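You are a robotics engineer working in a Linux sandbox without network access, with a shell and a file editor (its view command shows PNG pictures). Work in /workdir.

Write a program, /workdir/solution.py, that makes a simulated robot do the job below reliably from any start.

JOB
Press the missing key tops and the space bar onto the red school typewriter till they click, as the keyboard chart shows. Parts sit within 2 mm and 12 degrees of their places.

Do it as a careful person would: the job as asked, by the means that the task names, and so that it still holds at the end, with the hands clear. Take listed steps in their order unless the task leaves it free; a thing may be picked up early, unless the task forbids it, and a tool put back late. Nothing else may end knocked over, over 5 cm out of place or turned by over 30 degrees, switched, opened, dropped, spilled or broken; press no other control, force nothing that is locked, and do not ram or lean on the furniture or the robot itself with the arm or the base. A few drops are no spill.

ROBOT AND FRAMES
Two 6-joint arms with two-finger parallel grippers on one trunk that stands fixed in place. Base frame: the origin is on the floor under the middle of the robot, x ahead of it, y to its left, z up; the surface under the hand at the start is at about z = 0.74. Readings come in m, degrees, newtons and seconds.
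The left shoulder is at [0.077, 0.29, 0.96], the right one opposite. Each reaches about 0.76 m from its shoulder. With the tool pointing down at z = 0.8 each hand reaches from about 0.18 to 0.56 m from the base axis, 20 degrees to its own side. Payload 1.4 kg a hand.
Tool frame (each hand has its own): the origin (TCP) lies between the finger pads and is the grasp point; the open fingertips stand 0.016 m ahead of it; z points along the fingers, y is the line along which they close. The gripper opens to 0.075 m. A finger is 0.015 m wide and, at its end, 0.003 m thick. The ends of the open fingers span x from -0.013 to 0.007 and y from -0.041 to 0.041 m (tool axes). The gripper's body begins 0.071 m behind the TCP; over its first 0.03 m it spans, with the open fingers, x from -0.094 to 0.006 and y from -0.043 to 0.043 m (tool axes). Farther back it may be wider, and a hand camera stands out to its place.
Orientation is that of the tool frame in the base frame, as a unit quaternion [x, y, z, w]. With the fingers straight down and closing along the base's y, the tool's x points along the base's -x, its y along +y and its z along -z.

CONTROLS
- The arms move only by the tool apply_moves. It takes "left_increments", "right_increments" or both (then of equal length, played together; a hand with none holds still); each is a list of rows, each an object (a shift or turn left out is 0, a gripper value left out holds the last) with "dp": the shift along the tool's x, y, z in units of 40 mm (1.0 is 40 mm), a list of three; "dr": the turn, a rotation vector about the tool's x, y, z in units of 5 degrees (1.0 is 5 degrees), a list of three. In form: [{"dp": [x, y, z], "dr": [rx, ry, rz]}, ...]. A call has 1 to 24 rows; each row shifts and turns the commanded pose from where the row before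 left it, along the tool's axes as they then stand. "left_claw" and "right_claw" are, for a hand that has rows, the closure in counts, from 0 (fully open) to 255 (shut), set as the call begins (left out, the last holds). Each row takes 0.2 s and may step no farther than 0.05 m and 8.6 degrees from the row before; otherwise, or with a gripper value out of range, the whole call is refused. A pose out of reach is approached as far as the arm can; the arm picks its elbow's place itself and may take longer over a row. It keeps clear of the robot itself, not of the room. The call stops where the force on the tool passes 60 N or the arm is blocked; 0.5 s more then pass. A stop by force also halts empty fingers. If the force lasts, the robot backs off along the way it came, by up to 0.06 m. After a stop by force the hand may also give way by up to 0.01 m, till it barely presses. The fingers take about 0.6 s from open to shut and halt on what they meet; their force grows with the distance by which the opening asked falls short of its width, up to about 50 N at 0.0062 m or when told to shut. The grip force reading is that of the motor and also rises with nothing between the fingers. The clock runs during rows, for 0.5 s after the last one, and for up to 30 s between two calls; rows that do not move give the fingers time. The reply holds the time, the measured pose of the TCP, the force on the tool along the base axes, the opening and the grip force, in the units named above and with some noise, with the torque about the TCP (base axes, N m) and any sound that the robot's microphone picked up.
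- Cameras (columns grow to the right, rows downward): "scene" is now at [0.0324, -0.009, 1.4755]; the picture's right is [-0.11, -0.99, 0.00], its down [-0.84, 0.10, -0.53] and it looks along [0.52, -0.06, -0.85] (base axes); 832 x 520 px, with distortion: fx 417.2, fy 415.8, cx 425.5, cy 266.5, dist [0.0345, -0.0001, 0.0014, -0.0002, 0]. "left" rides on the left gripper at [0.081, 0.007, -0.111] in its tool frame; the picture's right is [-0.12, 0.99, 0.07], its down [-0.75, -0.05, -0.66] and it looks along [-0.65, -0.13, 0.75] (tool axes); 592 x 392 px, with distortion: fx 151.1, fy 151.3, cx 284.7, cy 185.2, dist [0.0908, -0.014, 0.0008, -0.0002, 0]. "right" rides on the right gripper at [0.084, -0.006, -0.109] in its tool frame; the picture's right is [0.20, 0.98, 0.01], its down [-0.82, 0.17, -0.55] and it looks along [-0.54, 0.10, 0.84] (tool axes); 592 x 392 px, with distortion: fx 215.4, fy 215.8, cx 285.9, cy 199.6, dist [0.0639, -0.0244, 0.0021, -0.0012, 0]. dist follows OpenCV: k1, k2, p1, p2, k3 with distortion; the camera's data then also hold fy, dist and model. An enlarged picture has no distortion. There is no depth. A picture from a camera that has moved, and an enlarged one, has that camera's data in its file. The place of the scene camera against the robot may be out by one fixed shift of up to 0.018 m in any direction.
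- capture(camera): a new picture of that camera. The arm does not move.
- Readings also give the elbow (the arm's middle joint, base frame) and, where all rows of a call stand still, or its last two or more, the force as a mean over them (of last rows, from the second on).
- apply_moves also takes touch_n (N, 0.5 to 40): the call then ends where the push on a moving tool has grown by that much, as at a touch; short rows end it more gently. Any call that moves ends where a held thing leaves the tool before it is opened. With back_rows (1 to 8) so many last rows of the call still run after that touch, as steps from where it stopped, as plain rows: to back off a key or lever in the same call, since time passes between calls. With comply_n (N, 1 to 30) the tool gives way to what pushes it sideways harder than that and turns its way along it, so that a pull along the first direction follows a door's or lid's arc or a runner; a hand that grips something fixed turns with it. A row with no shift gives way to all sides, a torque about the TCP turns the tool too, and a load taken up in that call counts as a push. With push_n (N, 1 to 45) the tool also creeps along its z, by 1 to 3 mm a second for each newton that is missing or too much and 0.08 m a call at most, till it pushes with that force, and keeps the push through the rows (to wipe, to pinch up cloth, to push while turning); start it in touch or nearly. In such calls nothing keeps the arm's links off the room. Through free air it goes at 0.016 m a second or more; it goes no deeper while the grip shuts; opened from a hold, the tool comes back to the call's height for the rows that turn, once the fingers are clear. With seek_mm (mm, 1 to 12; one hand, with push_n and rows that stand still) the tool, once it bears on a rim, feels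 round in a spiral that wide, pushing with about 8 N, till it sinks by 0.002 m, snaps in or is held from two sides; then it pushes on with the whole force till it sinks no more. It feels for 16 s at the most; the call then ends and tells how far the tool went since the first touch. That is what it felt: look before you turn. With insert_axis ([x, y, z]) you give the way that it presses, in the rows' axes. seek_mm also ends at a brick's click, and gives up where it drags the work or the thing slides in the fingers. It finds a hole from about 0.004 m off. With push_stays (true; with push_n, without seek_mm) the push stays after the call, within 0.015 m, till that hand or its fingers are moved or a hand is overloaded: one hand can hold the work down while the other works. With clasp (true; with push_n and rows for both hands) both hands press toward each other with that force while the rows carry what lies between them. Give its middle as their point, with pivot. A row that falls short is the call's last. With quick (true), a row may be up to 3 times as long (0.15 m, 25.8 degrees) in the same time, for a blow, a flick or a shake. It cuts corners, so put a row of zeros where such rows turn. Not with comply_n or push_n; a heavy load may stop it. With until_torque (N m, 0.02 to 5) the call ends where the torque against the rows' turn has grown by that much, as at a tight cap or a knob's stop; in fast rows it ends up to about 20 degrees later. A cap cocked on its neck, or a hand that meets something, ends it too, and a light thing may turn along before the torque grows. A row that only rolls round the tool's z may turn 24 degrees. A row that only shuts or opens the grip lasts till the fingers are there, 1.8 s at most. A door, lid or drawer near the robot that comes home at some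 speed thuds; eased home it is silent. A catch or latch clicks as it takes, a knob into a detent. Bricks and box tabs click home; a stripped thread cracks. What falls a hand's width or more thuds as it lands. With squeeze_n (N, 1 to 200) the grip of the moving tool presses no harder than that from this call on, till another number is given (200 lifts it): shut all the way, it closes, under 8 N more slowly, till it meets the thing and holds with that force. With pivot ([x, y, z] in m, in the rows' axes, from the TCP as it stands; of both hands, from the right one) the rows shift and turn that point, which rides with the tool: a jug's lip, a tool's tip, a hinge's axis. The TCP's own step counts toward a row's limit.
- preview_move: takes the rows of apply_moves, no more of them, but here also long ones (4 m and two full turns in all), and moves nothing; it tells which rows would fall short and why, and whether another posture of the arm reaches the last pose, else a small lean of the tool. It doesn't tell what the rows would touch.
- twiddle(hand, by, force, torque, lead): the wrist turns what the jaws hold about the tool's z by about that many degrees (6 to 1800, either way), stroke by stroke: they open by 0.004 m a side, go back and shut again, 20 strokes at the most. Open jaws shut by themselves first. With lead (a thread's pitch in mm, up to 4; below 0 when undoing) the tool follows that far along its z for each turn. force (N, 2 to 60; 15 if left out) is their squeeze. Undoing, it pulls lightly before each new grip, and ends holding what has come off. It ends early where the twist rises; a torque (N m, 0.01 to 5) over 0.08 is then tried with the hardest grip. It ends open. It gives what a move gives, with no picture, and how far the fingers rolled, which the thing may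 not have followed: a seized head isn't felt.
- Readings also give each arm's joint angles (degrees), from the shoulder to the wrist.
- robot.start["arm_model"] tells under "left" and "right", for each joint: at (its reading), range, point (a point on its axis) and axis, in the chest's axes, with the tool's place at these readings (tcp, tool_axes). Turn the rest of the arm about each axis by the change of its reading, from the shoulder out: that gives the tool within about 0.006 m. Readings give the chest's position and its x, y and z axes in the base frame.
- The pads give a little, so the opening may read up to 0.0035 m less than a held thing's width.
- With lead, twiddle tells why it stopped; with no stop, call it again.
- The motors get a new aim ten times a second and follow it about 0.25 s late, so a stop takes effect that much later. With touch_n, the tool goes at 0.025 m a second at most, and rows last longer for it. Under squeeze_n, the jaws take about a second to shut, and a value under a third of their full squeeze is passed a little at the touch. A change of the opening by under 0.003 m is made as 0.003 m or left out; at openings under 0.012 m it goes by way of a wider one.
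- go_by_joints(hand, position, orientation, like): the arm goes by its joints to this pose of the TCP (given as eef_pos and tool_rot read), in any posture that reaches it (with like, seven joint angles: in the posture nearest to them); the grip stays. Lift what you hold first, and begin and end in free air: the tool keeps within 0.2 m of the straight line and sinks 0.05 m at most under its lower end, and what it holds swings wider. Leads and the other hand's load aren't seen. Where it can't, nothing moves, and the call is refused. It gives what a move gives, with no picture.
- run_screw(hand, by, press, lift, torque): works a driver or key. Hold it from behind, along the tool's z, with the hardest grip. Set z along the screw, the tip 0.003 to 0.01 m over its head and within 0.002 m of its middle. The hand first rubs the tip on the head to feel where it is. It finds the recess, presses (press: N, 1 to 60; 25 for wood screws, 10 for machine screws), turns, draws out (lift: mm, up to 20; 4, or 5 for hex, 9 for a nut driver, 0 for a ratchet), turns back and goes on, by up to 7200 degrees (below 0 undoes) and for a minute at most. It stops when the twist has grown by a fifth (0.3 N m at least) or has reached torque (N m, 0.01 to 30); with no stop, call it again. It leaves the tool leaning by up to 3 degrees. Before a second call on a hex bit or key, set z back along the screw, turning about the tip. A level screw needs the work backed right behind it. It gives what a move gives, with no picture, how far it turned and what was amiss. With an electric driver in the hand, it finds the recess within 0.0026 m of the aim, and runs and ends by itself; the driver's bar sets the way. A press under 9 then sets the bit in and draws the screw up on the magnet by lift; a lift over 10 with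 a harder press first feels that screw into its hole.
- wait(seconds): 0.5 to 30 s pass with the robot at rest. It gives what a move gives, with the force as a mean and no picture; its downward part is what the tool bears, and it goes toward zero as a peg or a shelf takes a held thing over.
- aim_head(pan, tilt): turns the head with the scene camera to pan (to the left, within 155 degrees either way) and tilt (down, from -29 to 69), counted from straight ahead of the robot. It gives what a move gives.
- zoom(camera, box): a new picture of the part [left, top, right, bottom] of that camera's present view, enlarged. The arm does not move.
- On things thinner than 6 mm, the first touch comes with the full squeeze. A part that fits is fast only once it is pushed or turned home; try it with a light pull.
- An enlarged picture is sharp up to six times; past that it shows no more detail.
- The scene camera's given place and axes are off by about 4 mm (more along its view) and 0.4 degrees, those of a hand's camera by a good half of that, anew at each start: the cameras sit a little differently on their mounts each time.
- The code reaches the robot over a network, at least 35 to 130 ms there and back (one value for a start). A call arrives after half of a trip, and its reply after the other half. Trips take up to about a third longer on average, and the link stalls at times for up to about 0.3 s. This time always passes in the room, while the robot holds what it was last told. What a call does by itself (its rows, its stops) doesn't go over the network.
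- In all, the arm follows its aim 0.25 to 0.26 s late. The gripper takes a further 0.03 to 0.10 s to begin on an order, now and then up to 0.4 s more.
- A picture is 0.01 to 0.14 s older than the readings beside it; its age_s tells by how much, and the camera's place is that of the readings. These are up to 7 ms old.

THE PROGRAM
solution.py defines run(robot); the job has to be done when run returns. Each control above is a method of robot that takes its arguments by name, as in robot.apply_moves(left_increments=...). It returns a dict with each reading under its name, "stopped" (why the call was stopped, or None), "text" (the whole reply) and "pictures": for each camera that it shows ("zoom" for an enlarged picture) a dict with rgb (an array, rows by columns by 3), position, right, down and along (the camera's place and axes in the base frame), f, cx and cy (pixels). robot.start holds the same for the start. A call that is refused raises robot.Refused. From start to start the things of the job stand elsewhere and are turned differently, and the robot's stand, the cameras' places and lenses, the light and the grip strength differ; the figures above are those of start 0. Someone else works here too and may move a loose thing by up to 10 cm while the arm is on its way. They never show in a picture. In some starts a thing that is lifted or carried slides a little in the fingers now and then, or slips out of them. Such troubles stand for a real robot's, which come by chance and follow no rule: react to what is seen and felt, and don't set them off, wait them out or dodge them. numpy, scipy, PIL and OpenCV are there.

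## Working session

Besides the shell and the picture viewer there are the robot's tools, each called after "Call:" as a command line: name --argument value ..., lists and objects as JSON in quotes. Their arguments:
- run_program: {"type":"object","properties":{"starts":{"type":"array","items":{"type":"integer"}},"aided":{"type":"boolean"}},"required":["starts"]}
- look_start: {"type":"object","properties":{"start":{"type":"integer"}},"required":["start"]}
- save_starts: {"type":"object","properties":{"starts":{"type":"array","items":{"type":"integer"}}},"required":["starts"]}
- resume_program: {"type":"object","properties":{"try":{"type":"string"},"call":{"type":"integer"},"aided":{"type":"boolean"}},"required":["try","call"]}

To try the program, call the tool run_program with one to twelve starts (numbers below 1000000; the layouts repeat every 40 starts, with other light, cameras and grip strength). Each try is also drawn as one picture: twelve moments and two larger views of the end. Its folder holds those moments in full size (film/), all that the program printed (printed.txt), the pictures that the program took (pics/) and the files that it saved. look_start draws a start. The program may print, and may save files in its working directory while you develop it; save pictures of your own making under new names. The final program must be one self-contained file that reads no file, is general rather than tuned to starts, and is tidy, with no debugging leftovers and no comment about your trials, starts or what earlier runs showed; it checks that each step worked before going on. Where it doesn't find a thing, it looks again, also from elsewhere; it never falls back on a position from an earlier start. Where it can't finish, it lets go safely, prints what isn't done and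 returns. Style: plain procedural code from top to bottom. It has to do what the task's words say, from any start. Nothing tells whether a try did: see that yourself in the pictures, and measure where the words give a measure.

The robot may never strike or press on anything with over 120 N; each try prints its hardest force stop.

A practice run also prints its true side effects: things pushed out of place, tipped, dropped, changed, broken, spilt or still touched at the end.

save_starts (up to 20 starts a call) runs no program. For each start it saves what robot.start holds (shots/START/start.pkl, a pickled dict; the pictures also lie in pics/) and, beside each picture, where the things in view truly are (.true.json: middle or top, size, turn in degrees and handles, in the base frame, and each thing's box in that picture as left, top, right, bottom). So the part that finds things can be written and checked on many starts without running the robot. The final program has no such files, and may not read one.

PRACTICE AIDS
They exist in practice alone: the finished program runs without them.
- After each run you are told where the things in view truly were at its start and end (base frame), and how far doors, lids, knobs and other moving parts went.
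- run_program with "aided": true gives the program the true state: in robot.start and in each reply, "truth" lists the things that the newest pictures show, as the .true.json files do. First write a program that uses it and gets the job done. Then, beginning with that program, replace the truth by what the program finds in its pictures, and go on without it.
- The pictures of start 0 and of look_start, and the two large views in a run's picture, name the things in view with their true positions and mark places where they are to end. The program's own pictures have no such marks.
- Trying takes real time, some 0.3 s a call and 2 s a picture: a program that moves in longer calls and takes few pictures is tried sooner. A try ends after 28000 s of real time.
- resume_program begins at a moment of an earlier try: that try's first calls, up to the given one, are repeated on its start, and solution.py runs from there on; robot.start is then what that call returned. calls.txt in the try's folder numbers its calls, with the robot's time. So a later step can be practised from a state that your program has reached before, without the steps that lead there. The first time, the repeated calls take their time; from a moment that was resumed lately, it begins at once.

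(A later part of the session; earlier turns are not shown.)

```bash
cd /workdir; ls; ls dev; wc -l dev/p*.py; cat dev/p0.py
```

```text
__pycache__
dev
mos.py
pics
runs
shots
show.py
solution.py
start0
tmp
__pycache__
al.py
ba.py
ba2.py
ba3.py
ba4.py
barack.py
build.py
cl.py
core.py
cr.py
dish.py
e1.py
e18.py
e19.py
e2.py
e20.py
e21.py
e22.py
e23.py
e3.py
ed.py
er.py
ev.py
exp.py
fing.py
glyphs.txt
init_model.py
kfit.py
kin.py
lay.py
lg.sh
m0.pkl
m1.pkl
m2.pkl
meas.py
mkmodel.py
model.pkl
old
outl.py
ov.py
p0.py
p1.py
p2.py
p3.py
p4.py
p5.py
p6.py
p9.py
r1.pkl
reach.py
rec.py
sh.py
sm.py
stems.py
t1.py
t10.py
t11.py
t12.py
t13.py
t14.py
t15.py
t16.py
t2.py
t3.py
t5.py
t6.py
top.py
tp.py
tz.py
vis.py
  150 dev/p0.py
  201 dev/p1.py
  138 dev/p2.py
  207 dev/p3.py
   86 dev/p4.py
  208 dev/p5.py
  167 dev/p6.py
  110 dev/p9.py
 1267 total
"""Fit the missing key tops and the space bar to the school typewriter.

The hand cameras locate the keyboard and the racks by their lettering, and every approach is
corrected from those pictures. Lengths are in millimetres, angles in degrees, poses are 4 x 4.
A thing's own frame has x to the right, y to its back and z up. A part's frame lies in its top face.
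"""
from contextlib import suppress
from functools import lru_cache
from itertools import product
from types import SimpleNamespace

import cv2
import numpy as np
from numpy.linalg import inv, norm
from scipy.ndimage import minimum_filter
from scipy.optimize import linear_sum_assignment
from scipy.spatial.transform import Rotation
import pickle, time  #D
np.set_printoptions(suppress=True, linewidth=200, precision=2)  #D

LIMIT = 99  #D
HANDS = {"left": 1, "right": -1}

# Outlines of the lettering, in tenths of a millimetre from the middle of a key.
@GLYPHS
GLYPHS["fingertips"] = "-12,0 12,0 21,13 35,100 -35,100 -21,13"
GLYPH_FIELDS = {"SHIFT": (7.0, 2.8), "fingertips": (8.0, 5.0)}

# Rows of the keyboard: legends, x of the first key, pitch, y, z.
FITTED_ROWS = [
    (list("234567890"), -77.7, 18.49, -48.75, 66.4),
    (list("QWERTYUIOP") + ["half"], -87.1, 18.39, -67.8, 57.45),
    ([";", "cent"], 83.1, 17.95, -86.35, 48.5),
    ([",", "/"], 55.5, 36.75, -105.25, 39.5),
]
MISSING_ROWS = [
    (["space bar"], 8.0, 0.0, -124.6, 37.0),
    (["SHIFT"], 111.05, 0.0, -106.2, 39.5),
    (list("MNBVCXZ"), 36.95, -18.49, -105.05, 39.5),
    (["SHIFT"], -94.1, 0.0, -106.2, 39.5),
    (list("LKJHGFDSA"), 65.0, -18.13, -86.35, 48.5),
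]
COLOURS = {"2QAZ0P": (205, 140, 138), "3WSX9OL": (195, 170, 62), "4EDC8IK": (105, 155, 98),
           "5RFV6TGB7YHNUJM": (110, 150, 185)}
IVORY, RED = (205, 200, 180), (150, 65, 60)
KEY_SIZE = (14.3, 13.0, 10.0)
PART_SIZES = {"SHIFT": (16.7, 13.0, 10.0), "space bar": (124.6, 15.0, 11.0)}

# Boxes round the typewriter: left, right, front, back, top.
TYPEWRITER_BOXES = [
    (-125, 140, -150, -75, 50),
    (-130, 145, -75, -35, 70),
    (-130, 145, -35, 55, 110),
    (-165, 175, 55, 148, 150),
    (-182, -140, 15, 55, 150),
]
# For sliding it: its outline, the middle of its front rim, and how its weight bears on the table.
FOOTPRINT = np.array([(x, y, 0) for x in np.linspace(-128, 142, 8) for y in np.linspace(-144, 140, 8)
                      if x in (-128, 142) or y in (-144, 140)])
CARRIAGE_CORNERS = np.array(list(product((-170, 0, 175), (55, 145), (0,))) + [(-128, -144, 0), (142, -144, 0)])
FRONT_RIM = (8.0, -139.5, 26.0)
WEIGHT_CENTRE, FEET_RADIUS = (5.0, 10.0), 133.0

# The racks: pegs, label, and the board's half width, front, top, bottom and back without and with the bar.
PEGS = [(47.63 * column, 41.69 * row, 0.0) for row in (1, 0, -1) for column in (-1, 0, 1)]
BAR_PEGS, PEG_TOP = (0.0, 83.5, 1.0), -5.5
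LABEL = list(zip("KEYTOPS", (-20.67, -13.92, -7.54, 0.84, 7.52, 14.58, 21.0)))
LABEL_Y, LABEL_Z, LABEL_SIZE = -69.5, -15.35, 0.885
BOARD_SIDE, BOARD_FRONT, BOARD_TOP, BOARD_BOTTOM = 78.95, -76.95, -15.7, -23.7
BOARD_BACKS = (70.9, 100.3)

# The corner of the fingertips that faces the camera, in the tool frame.
FINGERTIP = (6.5, 0.0, 16.0)
# Points on the gripper's body, wrist and camera that have to stay off the typewriter.
HAND_POINTS = np.array(list(product((6, -45, -90), (-65, -30, 0, 30, 65), (-68,)))
                       + list(product((-10, -80), (-35, 35), (-130, -190)))
                       + list(product((65, 100), (-20, 20), (-95, -125))), float)

# How far from their expected places marks are sought, pass by pass.
NEAR, FAR, WIDE = (8, 2.5), (25, 8, 2.5), (70, 25, 8, 2.5)


class Setback(Exception):
    """A step did not work out."""


# ---------------------------------------------------------------- geometry

def shift(x=0.0, y=0.0, z=0.0):
    pose = np.eye(4)
    pose[:3, 3] = x, y, z
    return pose


def turn(x=0.0, y=0.0, z=0.0):
    pose = np.eye(4)
    pose[:3, :3] = cv2.Rodrigues(np.radians([x, y, z]))[0]
    return pose


def scaled(factor):
    return np.diag([factor, factor, factor, 1.0])


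def rigid(pose):
    return pose @ scaled(1 / norm(pose[:3, 0]))


def turn_of(pose):
    return Rotation.from_matrix(pose[:3, :3]).as_rotvec(degrees=True)


def yaw_of(pose):
    return np.degrees(np.arctan2(-pose[0, 1], pose[1, 1]))


def bearing_of(vectors):
    return np.degrees(np.arctan2(vectors[..., 1], vectors[..., 0]))


def attitude(heading, lean):
    """The tool with its fingers down, leaning so that they point toward the heading. Also takes arrays."""
    angles = np.stack(np.broadcast_arrays(heading, 180 - np.asarray(lean)), axis=-1)
    poses = np.tile(np.eye(4), (angles.size // 2, 1, 1))
    poses[:, :3, :3] = Rotation.from_euler("ZY", angles.reshape(-1, 2), degrees=True).as_matrix()
    return poses.reshape(*angles.shape[:-1], 4, 4)


def apply(matrix, points):
    return np.asarray(points, float) @ matrix[:3, :3].T + matrix[:3, 3]


def project(matrix, points):
    rays = apply(matrix, points)
    return rays[..., :2] / np.maximum(rays[..., 2:], 1e-3)


def unit(vectors):
    return vectors / norm(vectors, axis=-1, keepdims=True)


def dot(first, second):
    return (first * second).sum(axis=-1)


def carried(poses, points):
    """Where points of the hand are, for any array of tool poses."""
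    return points @ np.swapaxes(poses[..., :3, :3], -1, -2) + poses[..., None, :3, 3]
```

```bash
cd /workdir; cat dev/p1.py
```

```text
# ---------------------------------------------------------------- measuring in pictures

def chroma(rgb):
    rgb = np.float32(rgb)
    return rgb @ np.float32([[1, 0.5], [-1, 0.5], [0, -1]]) / (rgb.sum(axis=-1, keepdims=True) + 30)


def colour_of(name):
    return next((colour for legends, colour in COLOURS.items() if name in legends), IVORY)


def make_view(picture, eye):
    """Prepare a picture taken from the camera pose eye. White glare does not show in its colour layer."""
    rgb = picture["rgb"].astype(np.float32)
    red, green, blue = cv2.split(rgb)
    lens = np.array([[picture["f"], 0, picture["cx"]], [0, picture["f"], picture["cy"]], [0, 0, 1]])
    colour = cv2.max(cv2.max(red, green), blue) - 0.9 * cv2.min(cv2.min(red, green), blue)
    return SimpleNamespace(eye=eye[:3, 3], matrix=lens @ inv(eye)[:3], focal=picture["f"], rgb=rgb,
                           grey=green, colour=colour, warmth=(red - blue) / (red + blue + 10))


def inside(view, pixels):
    rows, columns = view.grey.shape
    return ((pixels > 0) & (pixels < [columns - 1, rows - 1])).all(axis=-1)


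def rectify(layer, matrix, columns, rows, step):
    """Resample the plane z = 0 of a frame, so many steps to either side of its origin."""
    grid = np.array([[step, 0, -columns * step], [0, step, -rows * step], [0, 0, 1]])
    return cv2.warpPerspective(layer, matrix[:, [0, 1, 3]] @ grid, (2 * columns + 1, 2 * rows + 1),
                               flags=cv2.INTER_LINEAR | cv2.WARP_INVERSE_MAP, borderMode=cv2.BORDER_REPLICATE)


@lru_cache(maxsize=None)
def template(letters, field, step, size=1.0):
    """Draw letters, given as (glyph, x), dark on a light field."""
    fine = 7
    shape = 2 * np.round(np.array(field) / step).astype(int) + 1
    sheet = np.full(shape[::-1] * fine, 255, np.uint8)
    for glyph, x in letters:
        rings = [np.array([corner.split(",") for corner in ring.split()], float) for ring in GLYPHS[glyph].split("|")]
        rings = [(ring * size / 10 + [x, 0]) * fine / step + (shape * fine - 1) / 2 for ring in rings]
        cv2.fillPoly(sheet, [np.round(ring).astype(np.int32) for ring in rings], 0)
    sheet = cv2.resize(sheet.astype(np.float32), None, fx=1 / fine, fy=1 / fine, interpolation=cv2.INTER_AREA)
    return cv2.GaussianBlur(sheet, (0, 0), 0.6)


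def match_glyph(view, pose, glyph, radius):
    """Seek a glyph near its expected pose. Returns the correlation and its offset in its own plane."""
    step = 0.5 if radius > 5 else 0.25
    field = GLYPH_FIELDS.get(glyph, (4.6, 4.6))
    matrix, spare = view.matrix @ pose, int(radius / step)
    best = 0.0, np.zeros(3)
    if matrix[2, 3] < 20:
        return best
    around = project(matrix, np.dstack([*np.mgrid[-4:5, -4:5][::-1] * step, np.zeros((9, 9))]))
    blur = np.exp(-((around - around[4, 4]) ** 2).sum(axis=2) / 1.3)
    wanted = cv2.filter2D(template(((glyph, 0),), field, step), -1, blur / blur.sum(), borderType=cv2.BORDER_REPLICATE)
    for layer in (view.grey, view.colour):
        patch = rectify(layer, matrix, wanted.shape[1] // 2 + spare, wanted.shape[0] // 2 + spare, step)
        scores = cv2.matchTemplate(patch - patch.mean(), wanted, cv2.TM_CCOEFF_NORMED)
        _, score, _, (x, y) = cv2.minMaxLoc(scores)
        if score > best[0] + 0.03 and 0 < x < 2 * spare and 0 < y < 2 * spare:
            fractions = [(a - c) / min(2 * (a - 2 * b + c), -1e-9)
                         for a, b, c in (scores[y, x - 1:x + 2], scores[y - 1:y + 2, x])]
            offset = np.append((np.array([x, y]) + fractions - spare) * step, 0)
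            corners = offset + [(u * field[0], v * field[1], 0) for u, v in product((-1, 1), repeat=2)]
            if inside(view, project(matrix, corners)).all():
                best = score, offset
    return best


def glyph_clues(view, pose, marks, radius):
    """A clue is a point of a model, the pixel where it shows, and the directions in which that counts."""
    clues = []
    for glyph, place in marks:
        score, offset = match_glyph(view, pose @ place, glyph, radius)
        if score > 0.72:
            clues.append((place[:3, 3], project(view.matrix @ pose @ place, offset), np.eye(2)))
    return clues


def outline_clues(view, pose, corners, layer, contrast, radius, spacing):
    """Clues along the silhouette of a convex body, which is brighter in the layer than what is round it."""
    matrix = view.matrix @ pose
    pixels = project(matrix, corners)
    hull = cv2.convexHull(pixels.astype(np.float32), returnPoints=False).ravel()
    smooth = cv2.GaussianBlur(layer, (0, 0), 1.2)
    clues = []
    for a, b in zip(hull, np.roll(hull, -1)):
        count = int(round(norm(corners[b] - corners[a]) / spacing))
        if count == 0 or min(apply(matrix, corners[[a, b]])[:, 2]) < 5:
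            continue
        along = unit(pixels[b] - pixels[a])
        outward = np.array([along[1], -along[0]])
        for share in (np.arange(count) + 0.5) / count:
            point = corners[a] + share * (corners[b] - corners[a])
            span = int(min(radius * view.focal / apply(matrix, point)[2], 60)) + 3
            line = project(matrix, point) + np.outer(np.arange(-span, span + 1), outward)
            line = line[inside(view, line)]
            if len(line) < span + 4:
                continue
            band = (line + np.outer([-2, 0, 2], along)[:, None]).astype(np.float32)
            profile = cv2.remap(smooth, band, None, cv2.INTER_LINEAR, borderMode=cv2.BORDER_REPLICATE).mean(axis=0)
            fall = profile[:-4] - profile[4:]
            k = int(fall.argmax())
            if fall[k] > contrast and 0 < k < len(fall) - 1:
                fraction = (fall[k - 1] - fall[k + 1]) / min(2 * (fall[k - 1] - 2 * fall[k] + fall[k + 1]), -1e-9)
                clues.append((point, line[k + 2] + fraction * outward, 0.5 * np.outer(outward, outward)))
    return clues


def fit_pose(view, pose, clues, centre, tolerances, leeway=(30, 30, 30, 6, 6, 6)):
    """Fit a pose to clues, of which some are false.

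    Returns the pose, which clues agree with it, and how uncertain the model's point centre remains.
    """
    if not clues:
        return pose, np.zeros(0, bool), np.inf
    points, pixels, senses = (np.array(column) for column in zip(*clues))
    prior = np.diag((0.3 / np.array(leeway)) ** 2)
    total = np.zeros(6)
    for tolerance in np.repeat(tolerances, 3):
        matrix = view.matrix @ pose
        shown = project(matrix, points)
        errors = (senses @ (shown - pixels)[..., None])[..., 0]
        slopes = senses @ (matrix[:2, :3] - shown[..., None] * matrix[2, :3]) / apply(matrix, points)[:, 2:, None]
        slopes = np.concatenate([slopes, np.radians(np.cross((points - centre)[:, None], slopes))], axis=2)
        weights = 1 / (1 + (norm(errors, axis=1) / tolerance) ** 2) ** 2
        normal = np.einsum("n,nij,nik->jk", weights, slopes, slopes) + prior * tolerance ** 2
        change = -np.linalg.solve(normal, np.einsum("n,nij,ni->j", weights, slopes, errors)
                                  + prior @ total * tolerance ** 2)
        total += change
        pose = pose @ shift(*(centre + change[:3])) @ turn(*change[3:]) @ shift(*-centre)
    return pose, weights > 0.25, 0.15 * np.sqrt(np.trace(inv(normal)[:3, :3]))


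def board_corners(back):
    return np.array(list(product((-BOARD_SIDE, BOARD_SIDE), (BOARD_FRONT, back), (BOARD_TOP, BOARD_BOTTOM))))


def locate(view, pose, marks, centre, radii, back=None, back_hidden=False):
    """Refine the pose of the keyboard, or of a rack whose board ends at back. None if it isn't there."""
    expected = apply(pose, centre)
    for radius in radii:
        clues = glyph_clues(view, pose, marks, radius)
        glyphs = len(clues)
        if back:
            edges = outline_clues(view, pose, board_corners(back), view.warmth, 0.1, radius, 7)
            clues += [clue for clue in edges if clue[0][2] > BOARD_TOP - 1 and (clue[0][1] < 60 or not back_hidden)]
        pose, agree, doubt = fit_pose(view, pose, clues, centre, np.geomspace(1.5 * radius, max(0.7, radius / 8), 4))
    locate.info = (int(agree[:glyphs].sum()), glyphs, int(agree[glyphs:].sum()), len(agree) - glyphs, round(float(doubt), 2))  #D
    letters, edges = agree[:glyphs].sum(), agree[glyphs:].sum()
    enough = letters + edges / 5 >= 7 and (letters >= 3 or norm(apply(pose, centre) - expected) < min(radii[0], 25))
    return pose if enough and agree.mean() > 0.55 and doubt < 1.5 and pose[2, 2] > 0.95 * norm(pose[:3, 2]) else None


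def spot(view, layer, wanted, plane, step, extent):
    """Search a level plane for a pattern that is turned any way. Returns the best correlation and its pose."""
    count = int(extent / step)
    layer = cv2.GaussianBlur(layer, (0, 0), 0.4 * step * view.focal / norm(plane[:3, 3] - view.eye))
    found = []
    for yaw in np.arange(0, 360, 250 / wanted.shape[1]):
        patch = rectify(layer, view.matrix @ plane @ turn(z=yaw), count, count, step)
        patch[::2, ::2] += layer.std() / 4
        _, score, _, corner = cv2.minMaxLoc(cv2.matchTemplate(patch, wanted, cv2.TM_CCOEFF_NORMED))
        x, y = (np.array(corner) + np.array(wanted.shape[1::-1]) // 2 - count) * step
        found.append((score, plane @ turn(z=yaw) @ shift(x, y)))
    return max(found, key=lambda item: item[0])


def spot_keyboard(view, aim, size):
    """A first guess of the keyboard's pose, from the colours of its two full rows and the housing behind them."""
    middle, step = np.array([-4, -53, 58]), 3
    sheet = np.full((17, 61, 3), RED)
    for legends, x, pitch, y, _ in FITTED_ROWS[:2]:
        for i, name in enumerate(legends[:10]):
            column, row = np.round(([x + pitch * i, y] - middle[:2]) / step).astype(int) + [30, 8]
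            sheet[max(row - 3, 0):row + 4, max(column - 3, 0):] = colour_of(name)
    score, pose = spot(view, chroma(view.rgb), chroma(sheet), shift(*aim[:2], 800) @ scaled(size), step, 270)
    spot.score = score  #D
    return pose @ shift(*-middle) if score > 0.62 else None


def spot_rack(view, aim, size):
    """A first guess of a rack's pose, from its label."""
    wanted = template(tuple(LABEL), (31, 4.5), 1.0, LABEL_SIZE)
    score, pose = spot(view, view.grey, wanted, shift(*aim[:2], 752) @ scaled(size), 1.0, 170)
    spot.score = score  #D
    return pose @ shift(0, -LABEL_Y, -LABEL_Z) if score > 0.58 else None


def keyboard_marks():
    return [(glyph, shift(x + pitch * i, y, z))
            for legends, x, pitch, y, z in FITTED_ROWS for i, glyph in enumerate(legends)]


def label_marks():
    return [(glyph, shift(x, LABEL_Y, LABEL_Z) @ scaled(LABEL_SIZE)) for glyph, x in LABEL]
```

```bash
cd /workdir; cat dev/p2.py dev/p3.py
```

```text
# ---------------------------------------------------------------- moving the arms

def tool_pose(job, hand):
    pose = shift(*1000 * np.array(job.now[hand + "_eef_pos"]))
    pose[:3, :3] = Rotation.from_quat(job.now[hand + "_tool_rot"]).as_matrix()
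    return pose


def opening(job, hand):
    return 1000 * job.now[hand + "_width"]


def shoulder_of(hand):
    return np.array([60.0, 300.0 * HANDS[hand], 960.0])


def reach_margin(hand, poses):
    """Roughly how many millimetres tool poses lie inside what the arm can do."""
    across, fingers = poses[..., :3, 0], poses[..., :3, 2]
    wrist = poses[..., :3, 3] - 166 * fingers - 45 * across - shoulder_of(hand)
    outward = unit(wrist * [1, 1, 0])
    normal = np.cross([0, 0, 1], outward)
    link = unit(fingers - normal * dot(fingers, normal)[..., None])
    radius, height = dot(wrist - 74 * link, outward) - 20, (wrist - 74 * link)[..., 2]
    upper, lower, span = 264.0, 252.3, np.hypot(radius, height)
    bend = np.arccos(np.clip((span ** 2 - upper ** 2 - lower ** 2) / (2 * upper * lower), -1, 1))
    shoulder = np.arctan2(radius, height) - np.arctan2(lower * np.sin(bend), upper + lower * np.cos(bend))
    pitch = np.degrees(np.arctan2(dot(link, outward), link[..., 2]) % (2 * np.pi) - shoulder - bend) - 13.8
    level = np.cross(normal, link)
    roll = np.degrees(np.arctan2(dot(np.cross(level, across), fingers), dot(level, across)))
    x, y, z = np.moveaxis(carried(poses, HAND_POINTS), -1, 0)
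    off_trunk = np.max([x - 160, abs(y) - 420, z - 880], axis=0).min(axis=-1)
    return np.min([upper + lower - span, span - 170, 2 * (88 - abs(pitch)), 2 * (118 - abs(roll)), 2 * off_trunk], axis=0)


def clearance(job, hand, poses, points=HAND_POINTS):
    """How far points of the hand stay from the typewriter."""
    if job.keyboard is None:
        return np.full(poses.shape[:-2], np.inf)
    x, y, z = np.moveaxis(carried(inv(frame_of(job, job.keyboard, hand)) @ poses, points), -1, 0)
    return np.min([np.max([left - x, x - right, front - y, y - back, z - top], axis=0).min(axis=-1)
                   for left, right, front, back, top in TYPEWRITER_BOXES], axis=0)


def play(job, hand, rows, width=None, **options):
    if width is not None:
        options[hand + "_claw"] = int(np.clip(round(255 * (1 - width / 75)), 0, 255))
    for first in range(0, len(rows), 24):
        job.now = job.robot.apply_moves(**{hand + "_increments": rows[first:first + 24]}, **options)
        job.sounds.append(str(job.now.get("heard") or ""))
        extra = {k: v for k, v in job.now.items() if not k.startswith(("left_", "right_", "chest", "head", "stopped in", "stops so")) and k not in ("text", "pictures", "truth", "clock") and v is not None and "joints allow" not in k}  #D
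        extra and note(job, "  !", str(extra).replace("the commanded pose is now the measured one", "").replace("the force on the tool changed by as much as was asked; the commanded pose now lies on the row's line, as far along as the tool got", "touch").replace("approached as far as the arm can", "")[:300])  #D
        for part in job.parts:
            if part.on == hand and (opening(job, hand) < 7 or "left the tool" in job.now["text"]):
                part.on, part.place = None, tool_pose(job, hand)
                raise Setback("it slipped from the fingers")
        if job.now["stopped"] or "out of reach" in job.now["text"]:
            break


def follow(job, hand, poses, width=None, **options):
    rows = []
    for before, after in zip([tool_pose(job, hand)] + poses, poses):
        step = inv(before) @ after
        rows.append({"dp": (step[:3, 3] / 40).tolist(), "dr": (turn_of(step) / 5).tolist()})
    play(job, hand, rows, width, **options)


def line(start, goal, stride):
    way, twist = goal[:3, 3] - start[:3, 3], turn_of(inv(start) @ goal)
    count = int(max(norm(way) / stride, norm(twist) / 8)) + 1
    return [shift(*way * i / count) @ start @ turn(*twist * i / count) for i in range(1, count + 1)]


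def move(job, hand, goal, stride=10, width=None, **options):
    follow(job, hand, line(tool_pose(job, hand), goal, stride), width, **options)


def plan_way(job, hand, start, goal, margin):
    """Poses along the straight way, raised, drawn in and leaned wherever the typewriter or the arm's reach ask for it."""
    ends = np.array([[*pose[:3, 3], yaw_of(pose), np.degrees(np.arctan2(-pose[2, 0], -pose[2, 2]))]
                     for pose in (start, goal)])
    way = ends[1] - ends[0]
    shares = np.pad(np.linspace(0, 1, int(max(norm(way[:3]) / 30, norm(way[3:]) / 6)) + 2), 7, mode="edge")
    straight = ends[0] + np.outer(shares, way)
    rise, pull, lean = np.mgrid[0:200:20, 0:140:20, -10:25:5]
    inward = unit((shoulder_of(hand) - straight[:, :3]) * [1, 1, 0])
    span = 65 if job.parts[0].on == hand else 12
    tips = np.array([(span * np.cos(angle) * side, 0, 22 + span * np.sin(angle) * side)
                     for side, angle in product((-1, -0.5, 0, 0.5, 1), -np.radians(ends[:, 4]))])
    lowest = min(start[2, 3], goal[2, 3], 810)
    layers, totals = [], [np.where((rise == 0) & (pull == 0) & (lean == 0), 0, np.inf)]
    for (*place, heading, leaning), back, share in zip(straight, inward, shares):
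        poses = attitude(heading, leaning + lean)
        poses[..., :3, 3] = place + pull[..., None] * back + rise[..., None] * [0, 0, 1]
        from_ends = np.minimum(*(norm(poses[..., :2, 3] - end[:2], axis=-1) + abs(heading - end[3]) for end in ends))
        room = clearance(job, hand, poses, np.vstack([HAND_POINTS, tips]))
        lacks = [3 * (margin - reach_margin(hand, poses)), np.minimum(20 + from_ends / 3, 40) - room,
                 lowest + np.minimum(from_ends / 3, 15) - poses[..., 2, 3]]
        cost = (np.maximum(lacks, 0) ** 2).sum(axis=0) + (rise + pull + 4 * abs(lean)) / 4
        layers.append(poses)
        totals.append(cost + minimum_filter(totals[-1], 3))
    slants = [turn_of(inv(attitude(*end[3:])) @ pose) for end, pose in zip(ends, (start, goal))]
    way, chosen = [goal], totals[0]
    for poses, total, share in zip(layers[::-1], totals[::-1], shares[::-1]):
        best = np.unravel_index((total + minimum_filter(chosen, 3)).argmin(), total.shape)
        chosen = np.full(total.shape, np.inf)
        chosen[best] = 0
        way.append(poses[best] @ turn(*(1 - share) * slants[0] + share * slants[1]))
    return [start] + way[::-1]


def travel(job, hand, goal, width=None):
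    """Go through the air, turning the hand by way of straight ahead. Where the arm falls short, keep farther in."""
    for margin in (12, 20, 28, 36):
        way = plan_way(job, hand, tool_pose(job, hand), goal, margin)
        follow(job, hand, [pose for before, after in zip(way, way[1:]) if not np.allclose(before, after)
                           for pose in line(before, after, 45)], width)
        if job.now["stopped"]:
            break
        if norm(tool_pose(job, hand)[:3, 3] - goal[:3, 3]) < 40:
            return
    raise Setback("the hand did not get there")


def park(job, hand):
    goal = shift(280, 430 * HANDS[hand], 990) @ attitude(25 * HANDS[hand], 12)
    if norm(goal[:3, 3] - tool_pose(job, hand)[:3, 3]) > 40:
        travel(job, hand, goal)


def make_room(job, hand):
    job.working = hand
    for other in HANDS:
        if other != hand:
            park(job, other)


# ---------------------------------------------------------------- finding the things

def note(job, *words):  #D
    job.log.write("%6.1f %s\n" % (job.now["clock"], " ".join(str(np.round(w, 2)) if isinstance(w, (float, np.ndarray)) else str(w) for w in words))); job.log.flush()  #D
def snap(job, hand, point, sharpness):
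    """An enlarged picture of a point, with so many pixels to the millimetre there."""
    lens = job.robot.start["pictures"][hand]
    eye = tool_pose(job, hand) @ job.mounts[hand]
    x, y, depth = apply(inv(eye), point)
    depth = max(depth, 40)
    whole = np.array(lens["rgb"].shape[1::-1])
    half = whole / 2 / np.clip(sharpness * depth / lens["f"], 1.1, 6)
    middle = np.clip(np.array([x, y]) / depth * lens["f"] + [lens["cx"], lens["cy"]], half, whole - half)
    box = np.round([*(middle - half), *(middle + half)]).astype(int).tolist()
    reply = job.robot.zoom(camera=hand, box=box)
    job.sounds.append(str(reply.get("heard") or ""))
    job.shots += 1; job.truth = reply.get("truth"); pickle.dump(dict(n=job.shots, hand=hand, eye=eye, tool=tool_pose(job, hand), size=job.size, truth=job.truth), job.dump); job.dump.flush()  #D
    reply.get("heard") and note(job, "  ! heard", reply["heard"])  #D
    return make_view(reply["pictures"]["zoom"], eye)


def frame_of(job, thing, hand):
    """The pose of a thing, scaled to its size. Each arm reads its own pose a little off, so each has its own."""
    return thing.seen.get(hand, thing.level) @ scaled(job.size)


def remember(thing, hand, pose):
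    pose = rigid(pose)
    if hand in thing.seen and norm(pose[:3, 3] - thing.seen[hand][:3, 3]) > 25:
        thing.seen.clear()
    thing.seen[hand] = pose
    thing.level = shift(*apply(pose, thing.middle)) @ turn(z=yaw_of(pose)) @ shift(*-thing.middle)


def parts_on(job, thing):
    return [part for part in job.parts if part.on is thing]


def locate_thing(job, view, thing, pose, centre, searches):
    parts = parts_on(job, thing)
    marks = thing.marks + [(part.name, part.place) for part in parts if part.name in GLYPHS]
    hidden = thing.unread or any(part.name == "space bar" for part in parts)
    for radii in searches:
        found = locate(view, pose, marks, centre, radii, thing.back, hidden)
        if found is not None:
            return found
    return None


def look(job, hand, thing, centre=None, radii=FAR, zoom=1.0):
    """Measure a thing's pose anew, most exactly at the point centre of it. Returns the view, or None."""
    centre = thing.middle if centre is None else centre
    pose = frame_of(job, thing, hand)
    view = snap(job, hand, apply(pose, 0.6 * centre + 0.4 * thing.middle), zoom * thing.sharpness)
    pose = locate_thing(job, view, thing, pose, centre, (NEAR, FAR) if radii is NEAR else (FAR, WIDE))
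    pickle.dump(dict(n=job.shots, prior=frame_of(job, thing, hand), pose=pose, centre=centre, back=thing.back, parts=[(p.name, p.place) for p in parts_on(job, thing)]), job.dump)  #D
    job.info = ("#%d" % job.shots, locate.info, None if pose is None else (apply(inv(frame_of(job, thing, hand)) @ pose, centre) - centre).round(1).tolist())  #D
    if pose is None:
        note(job, "  LOST", *job.info)  #D
        return None
    remember(thing, hand, pose)
    return view


def new_keyboard():
    return SimpleNamespace(spot=spot_keyboard, marks=keyboard_marks(), middle=np.array([5.0, -65.0, 57.0]),
                           back=None, unread=False, sharpness=3.0, seen={}, level=None, slid=np.zeros(3))


def new_rack():
    return SimpleNamespace(spot=spot_rack, marks=label_marks(), middle=np.array([0.0, -10.0, -8.0]),
                           back=BOARD_BACKS[0], unread=True, sharpness=2.1, seen={}, level=None, slid=np.zeros(3))


def recognise(job, hand, view, aim, thing):
    """Search a view round the point aim for a thing, and confirm it by a closer look."""
    pose = thing.spot(view, aim, job.size)
    note(job, "spot #%d" % job.shots, thing.spot.__name__, spot.score)  #D
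    if pose is not None:
        view = snap(job, hand, apply(pose, thing.middle), 0.75 * thing.sharpness)
        pose = locate_thing(job, view, thing, pose, thing.middle, (FAR, WIDE))
    if pose is not None:
        remember(thing, hand, pose)
        note(job, "found #%d" % job.shots, locate.info, thing.level[:3, 3], yaw_of(thing.level))  #D
    return pose is not None


def overlook(job, hand, thing):
    """Look at a thing from well above, where the fingers hide nothing of it."""
    middle = apply(frame_of(job, thing, hand), thing.middle)
    bearing = bearing_of(middle - shoulder_of(hand))
    swing, lean = np.mgrid[-45:46:15, 0:50:5].reshape(2, -1)
    poses = shift(*middle) @ attitude(bearing + swing, lean) @ shift(20, 0, -200)
    facing = np.cos(np.radians(bearing + swing - yaw_of(thing.level) - 90))
    room = np.minimum(reach_margin(hand, poses), 30) + np.minimum(clearance(job, hand, poses), 60)
    make_room(job, hand)
    travel(job, hand, poses[np.argmax(room + 5 * facing - abs(lean - 20) / 5)])
    view = look(job, hand, thing, zoom=0.75)
    if view is None and recognise(job, hand, snap(job, hand, middle, 1.2), middle, thing):
        view = look(job, hand, thing, zoom=0.75)
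    if view is None:
        raise Setback("lost from sight")
    note(job, " overlook", hand, *job.info)  #D
    return view


def read_rack(job, hand, rack, sights):
    """Read which part sits on which peg, and which way round. Glare may hide a letter in one of the sights."""
    keys = [part for part in job.parts if part.name in GLYPHS and (part.on is None or part.on is rack)]
    keys.sort(key=lambda part: HANDS[hand] * part.seat[0, 3])
    scores = np.max([[[[match_glyph(view, pose @ shift(*peg) @ turn(z=yaw), part.name, 4)[0] - yaw / 3000 - i / 1e4
                        for yaw in (0, 180)] for peg in PEGS] for i, part in enumerate(keys)]
                     for view, pose in sights], axis=0)
    for part in keys:
        part.on = None
    for i, k in zip(*linear_sum_assignment(-np.maximum(scores.max(axis=2), 0.7))):
        if scores[i, k].max() > 0.78:
            keys[i].on, keys[i].place = rack, shift(*PEGS[k]) @ turn(z=180 * scores[i, k].argmax())
        scores[i, k].max() < 0.88 and note(job, "  peg", k, keys[i].name, scores[i, k])  #D
    rack.unread = False


def find_bar(job, hand, rack, view):
    """The rack that holds the space bar has the longer board."""
    edges = outline_clues(view, frame_of(job, rack, hand), board_corners(BOARD_BACKS[1]), view.warmth, 0.1, 1.5, 4)
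    note(job, "  bar", sum(78 < clue[0][1] for clue in edges))  #D
    if sum(clue[0][1] > 78 for clue in edges) >= 4:
        rack.back = BOARD_BACKS[1]
        job.parts[0].on, job.parts[0].place = rack, shift(*BAR_PEGS)


def survey(job):
    """Look over the table from above, from more and more places, till the keyboard and both racks are found."""
    outlooks = [(320, 260, -10, 2), (420, 150, -25, 12), (300, 400, 25, 5), (520, 80, -25, 20), (200, 470, 60, 0)]
    for (x, y, heading, lean), hand in product(outlooks, HANDS):
        if job.keyboard and len(job.racks) == 2:
            return
        side = HANDS[hand]
        make_room(job, hand)
        travel(job, hand, shift(x, side * y, 985) @ attitude(side * heading, lean), width=0)
        for ahead, aside in ((10, 40), (170, 50), (170, -200), (310, -170), (20, -190), (-80, 30)):
            aim = apply(shift(x, side * y, 770) @ turn(z=side * heading), (ahead, side * aside, 0))
            wants_rack = len(job.racks) < 2 and all(norm(rack.level[:3, 3] - aim) > 320 for rack in job.racks)
            wants_keyboard = job.keyboard is None and (abs(aim[1]) < 200 or x != outlooks[0][0])
            if not (wants_rack or wants_keyboard):
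                continue
            view = snap(job, hand, aim, 1.7)
            keyboard, rack = new_keyboard(), new_rack()
            if wants_keyboard and recognise(job, hand, view, aim, keyboard):
                job.keyboard = keyboard
            if wants_rack and recognise(job, hand, view, aim, rack):
                if all(norm(rack.level[:3, 3] - other.level[:3, 3]) > 140 for other in job.racks):
                    job.racks.append(rack)
            if job.keyboard and len(job.racks) == 2:
                return
    raise Setback("the typewriter and its two racks were not all found")


def calibrate(job, hand):
    """Learn where the fingertips are as the camera sees things: sight them, then touch a rack's board with them."""
    rack = max(job.racks, key=lambda rack: HANDS[hand] * rack.level[1, 3])
    stances = product([np.array([x, y, BOARD_TOP]) for y in (15, -25) for x in (-23.8, 23.8)],
                      [attitude(90, lean) @ shift(*-np.array(FINGERTIP)) for lean in (15, 25, 8, 35)])
    lane, tips = max(stances, key=lambda stance: ease(job, hand, rack, shift(*stance[0]), stance[1], 75))
    sights = [(overlook(job, hand, rack), frame_of(job, rack, hand))]
    find_bar(job, hand, rack, sights[0][0])
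    face = shift(*FINGERTIP) @ turn(y=90) @ turn(z=-90)
    matches = []
    for height in (75, 40, 12):
        read_rack(job, hand, rack, sights)
        sights.append((approach(job, hand, rack, shift(*lane), tips, height, width=0), frame_of(job, rack, hand)))
        pose = tool_pose(job, hand) @ face
        matches.append(match_glyph(snap(job, hand, pose[:3, 3], 8), pose, "fingertips", 12))
        note(job, "sight #%d" % job.shots, *matches[-1])  #D
    score, offset = max(matches, key=lambda match: match[0])
    if score < 0.8:
        raise Setback("the fingertips were not seen")
    ray, offset = unit(FINGERTIP - job.mounts[hand][:3, 3]), face[:3, :3] @ offset
    job.mounts[hand] = shift(*ray * (ray @ offset) - offset) @ job.mounts[hand]
    ray, lowest = apply(inv(job.mounts[hand]), FINGERTIP), np.inf
    for _ in range(6):
        move(job, hand, shift(z=-30) @ tool_pose(job, hand), 2, touch_n=4)
        look_closely(job, hand, rack, shift(*lane))
        camera = inv(frame_of(job, rack, hand)) @ tool_pose(job, hand) @ job.mounts[hand]
        sunk, lowest = lowest - apply(camera, ray)[2], apply(camera, ray)[2]
        note(job, "touch", lowest - BOARD_TOP, job.now[hand + "_force"], *job.info)  #D
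        if sunk < 0.7:
            break
    ratio = (camera[2, 3] - BOARD_TOP) / (camera[2, 3] - lowest)
    note(job, "ratio", "%.4f" % ratio, "gives %.4f" % (job.size / ratio))  #D
    job.mounts[hand] = job.mounts[hand] @ shift(*ray * (1 - ratio))
    move(job, hand, shift(z=60) @ tool_pose(job, hand), 20)
    return ratio


def calibrate_both(job):
    """What both cameras misjudge alike is the size of the things."""
    for hand in HANDS:
        if hand not in job.ratios:
            job.ratios[hand] = calibrate(job, hand)
    ratio = np.mean(list(job.ratios.values()))
    job.size /= ratio
    for hand, mount in job.mounts.items():
        job.mounts[hand] = mount @ shift(*apply(inv(mount), FINGERTIP) * (1 - 1 / ratio))
    note(job, "size %.4f" % job.size)  #D
```

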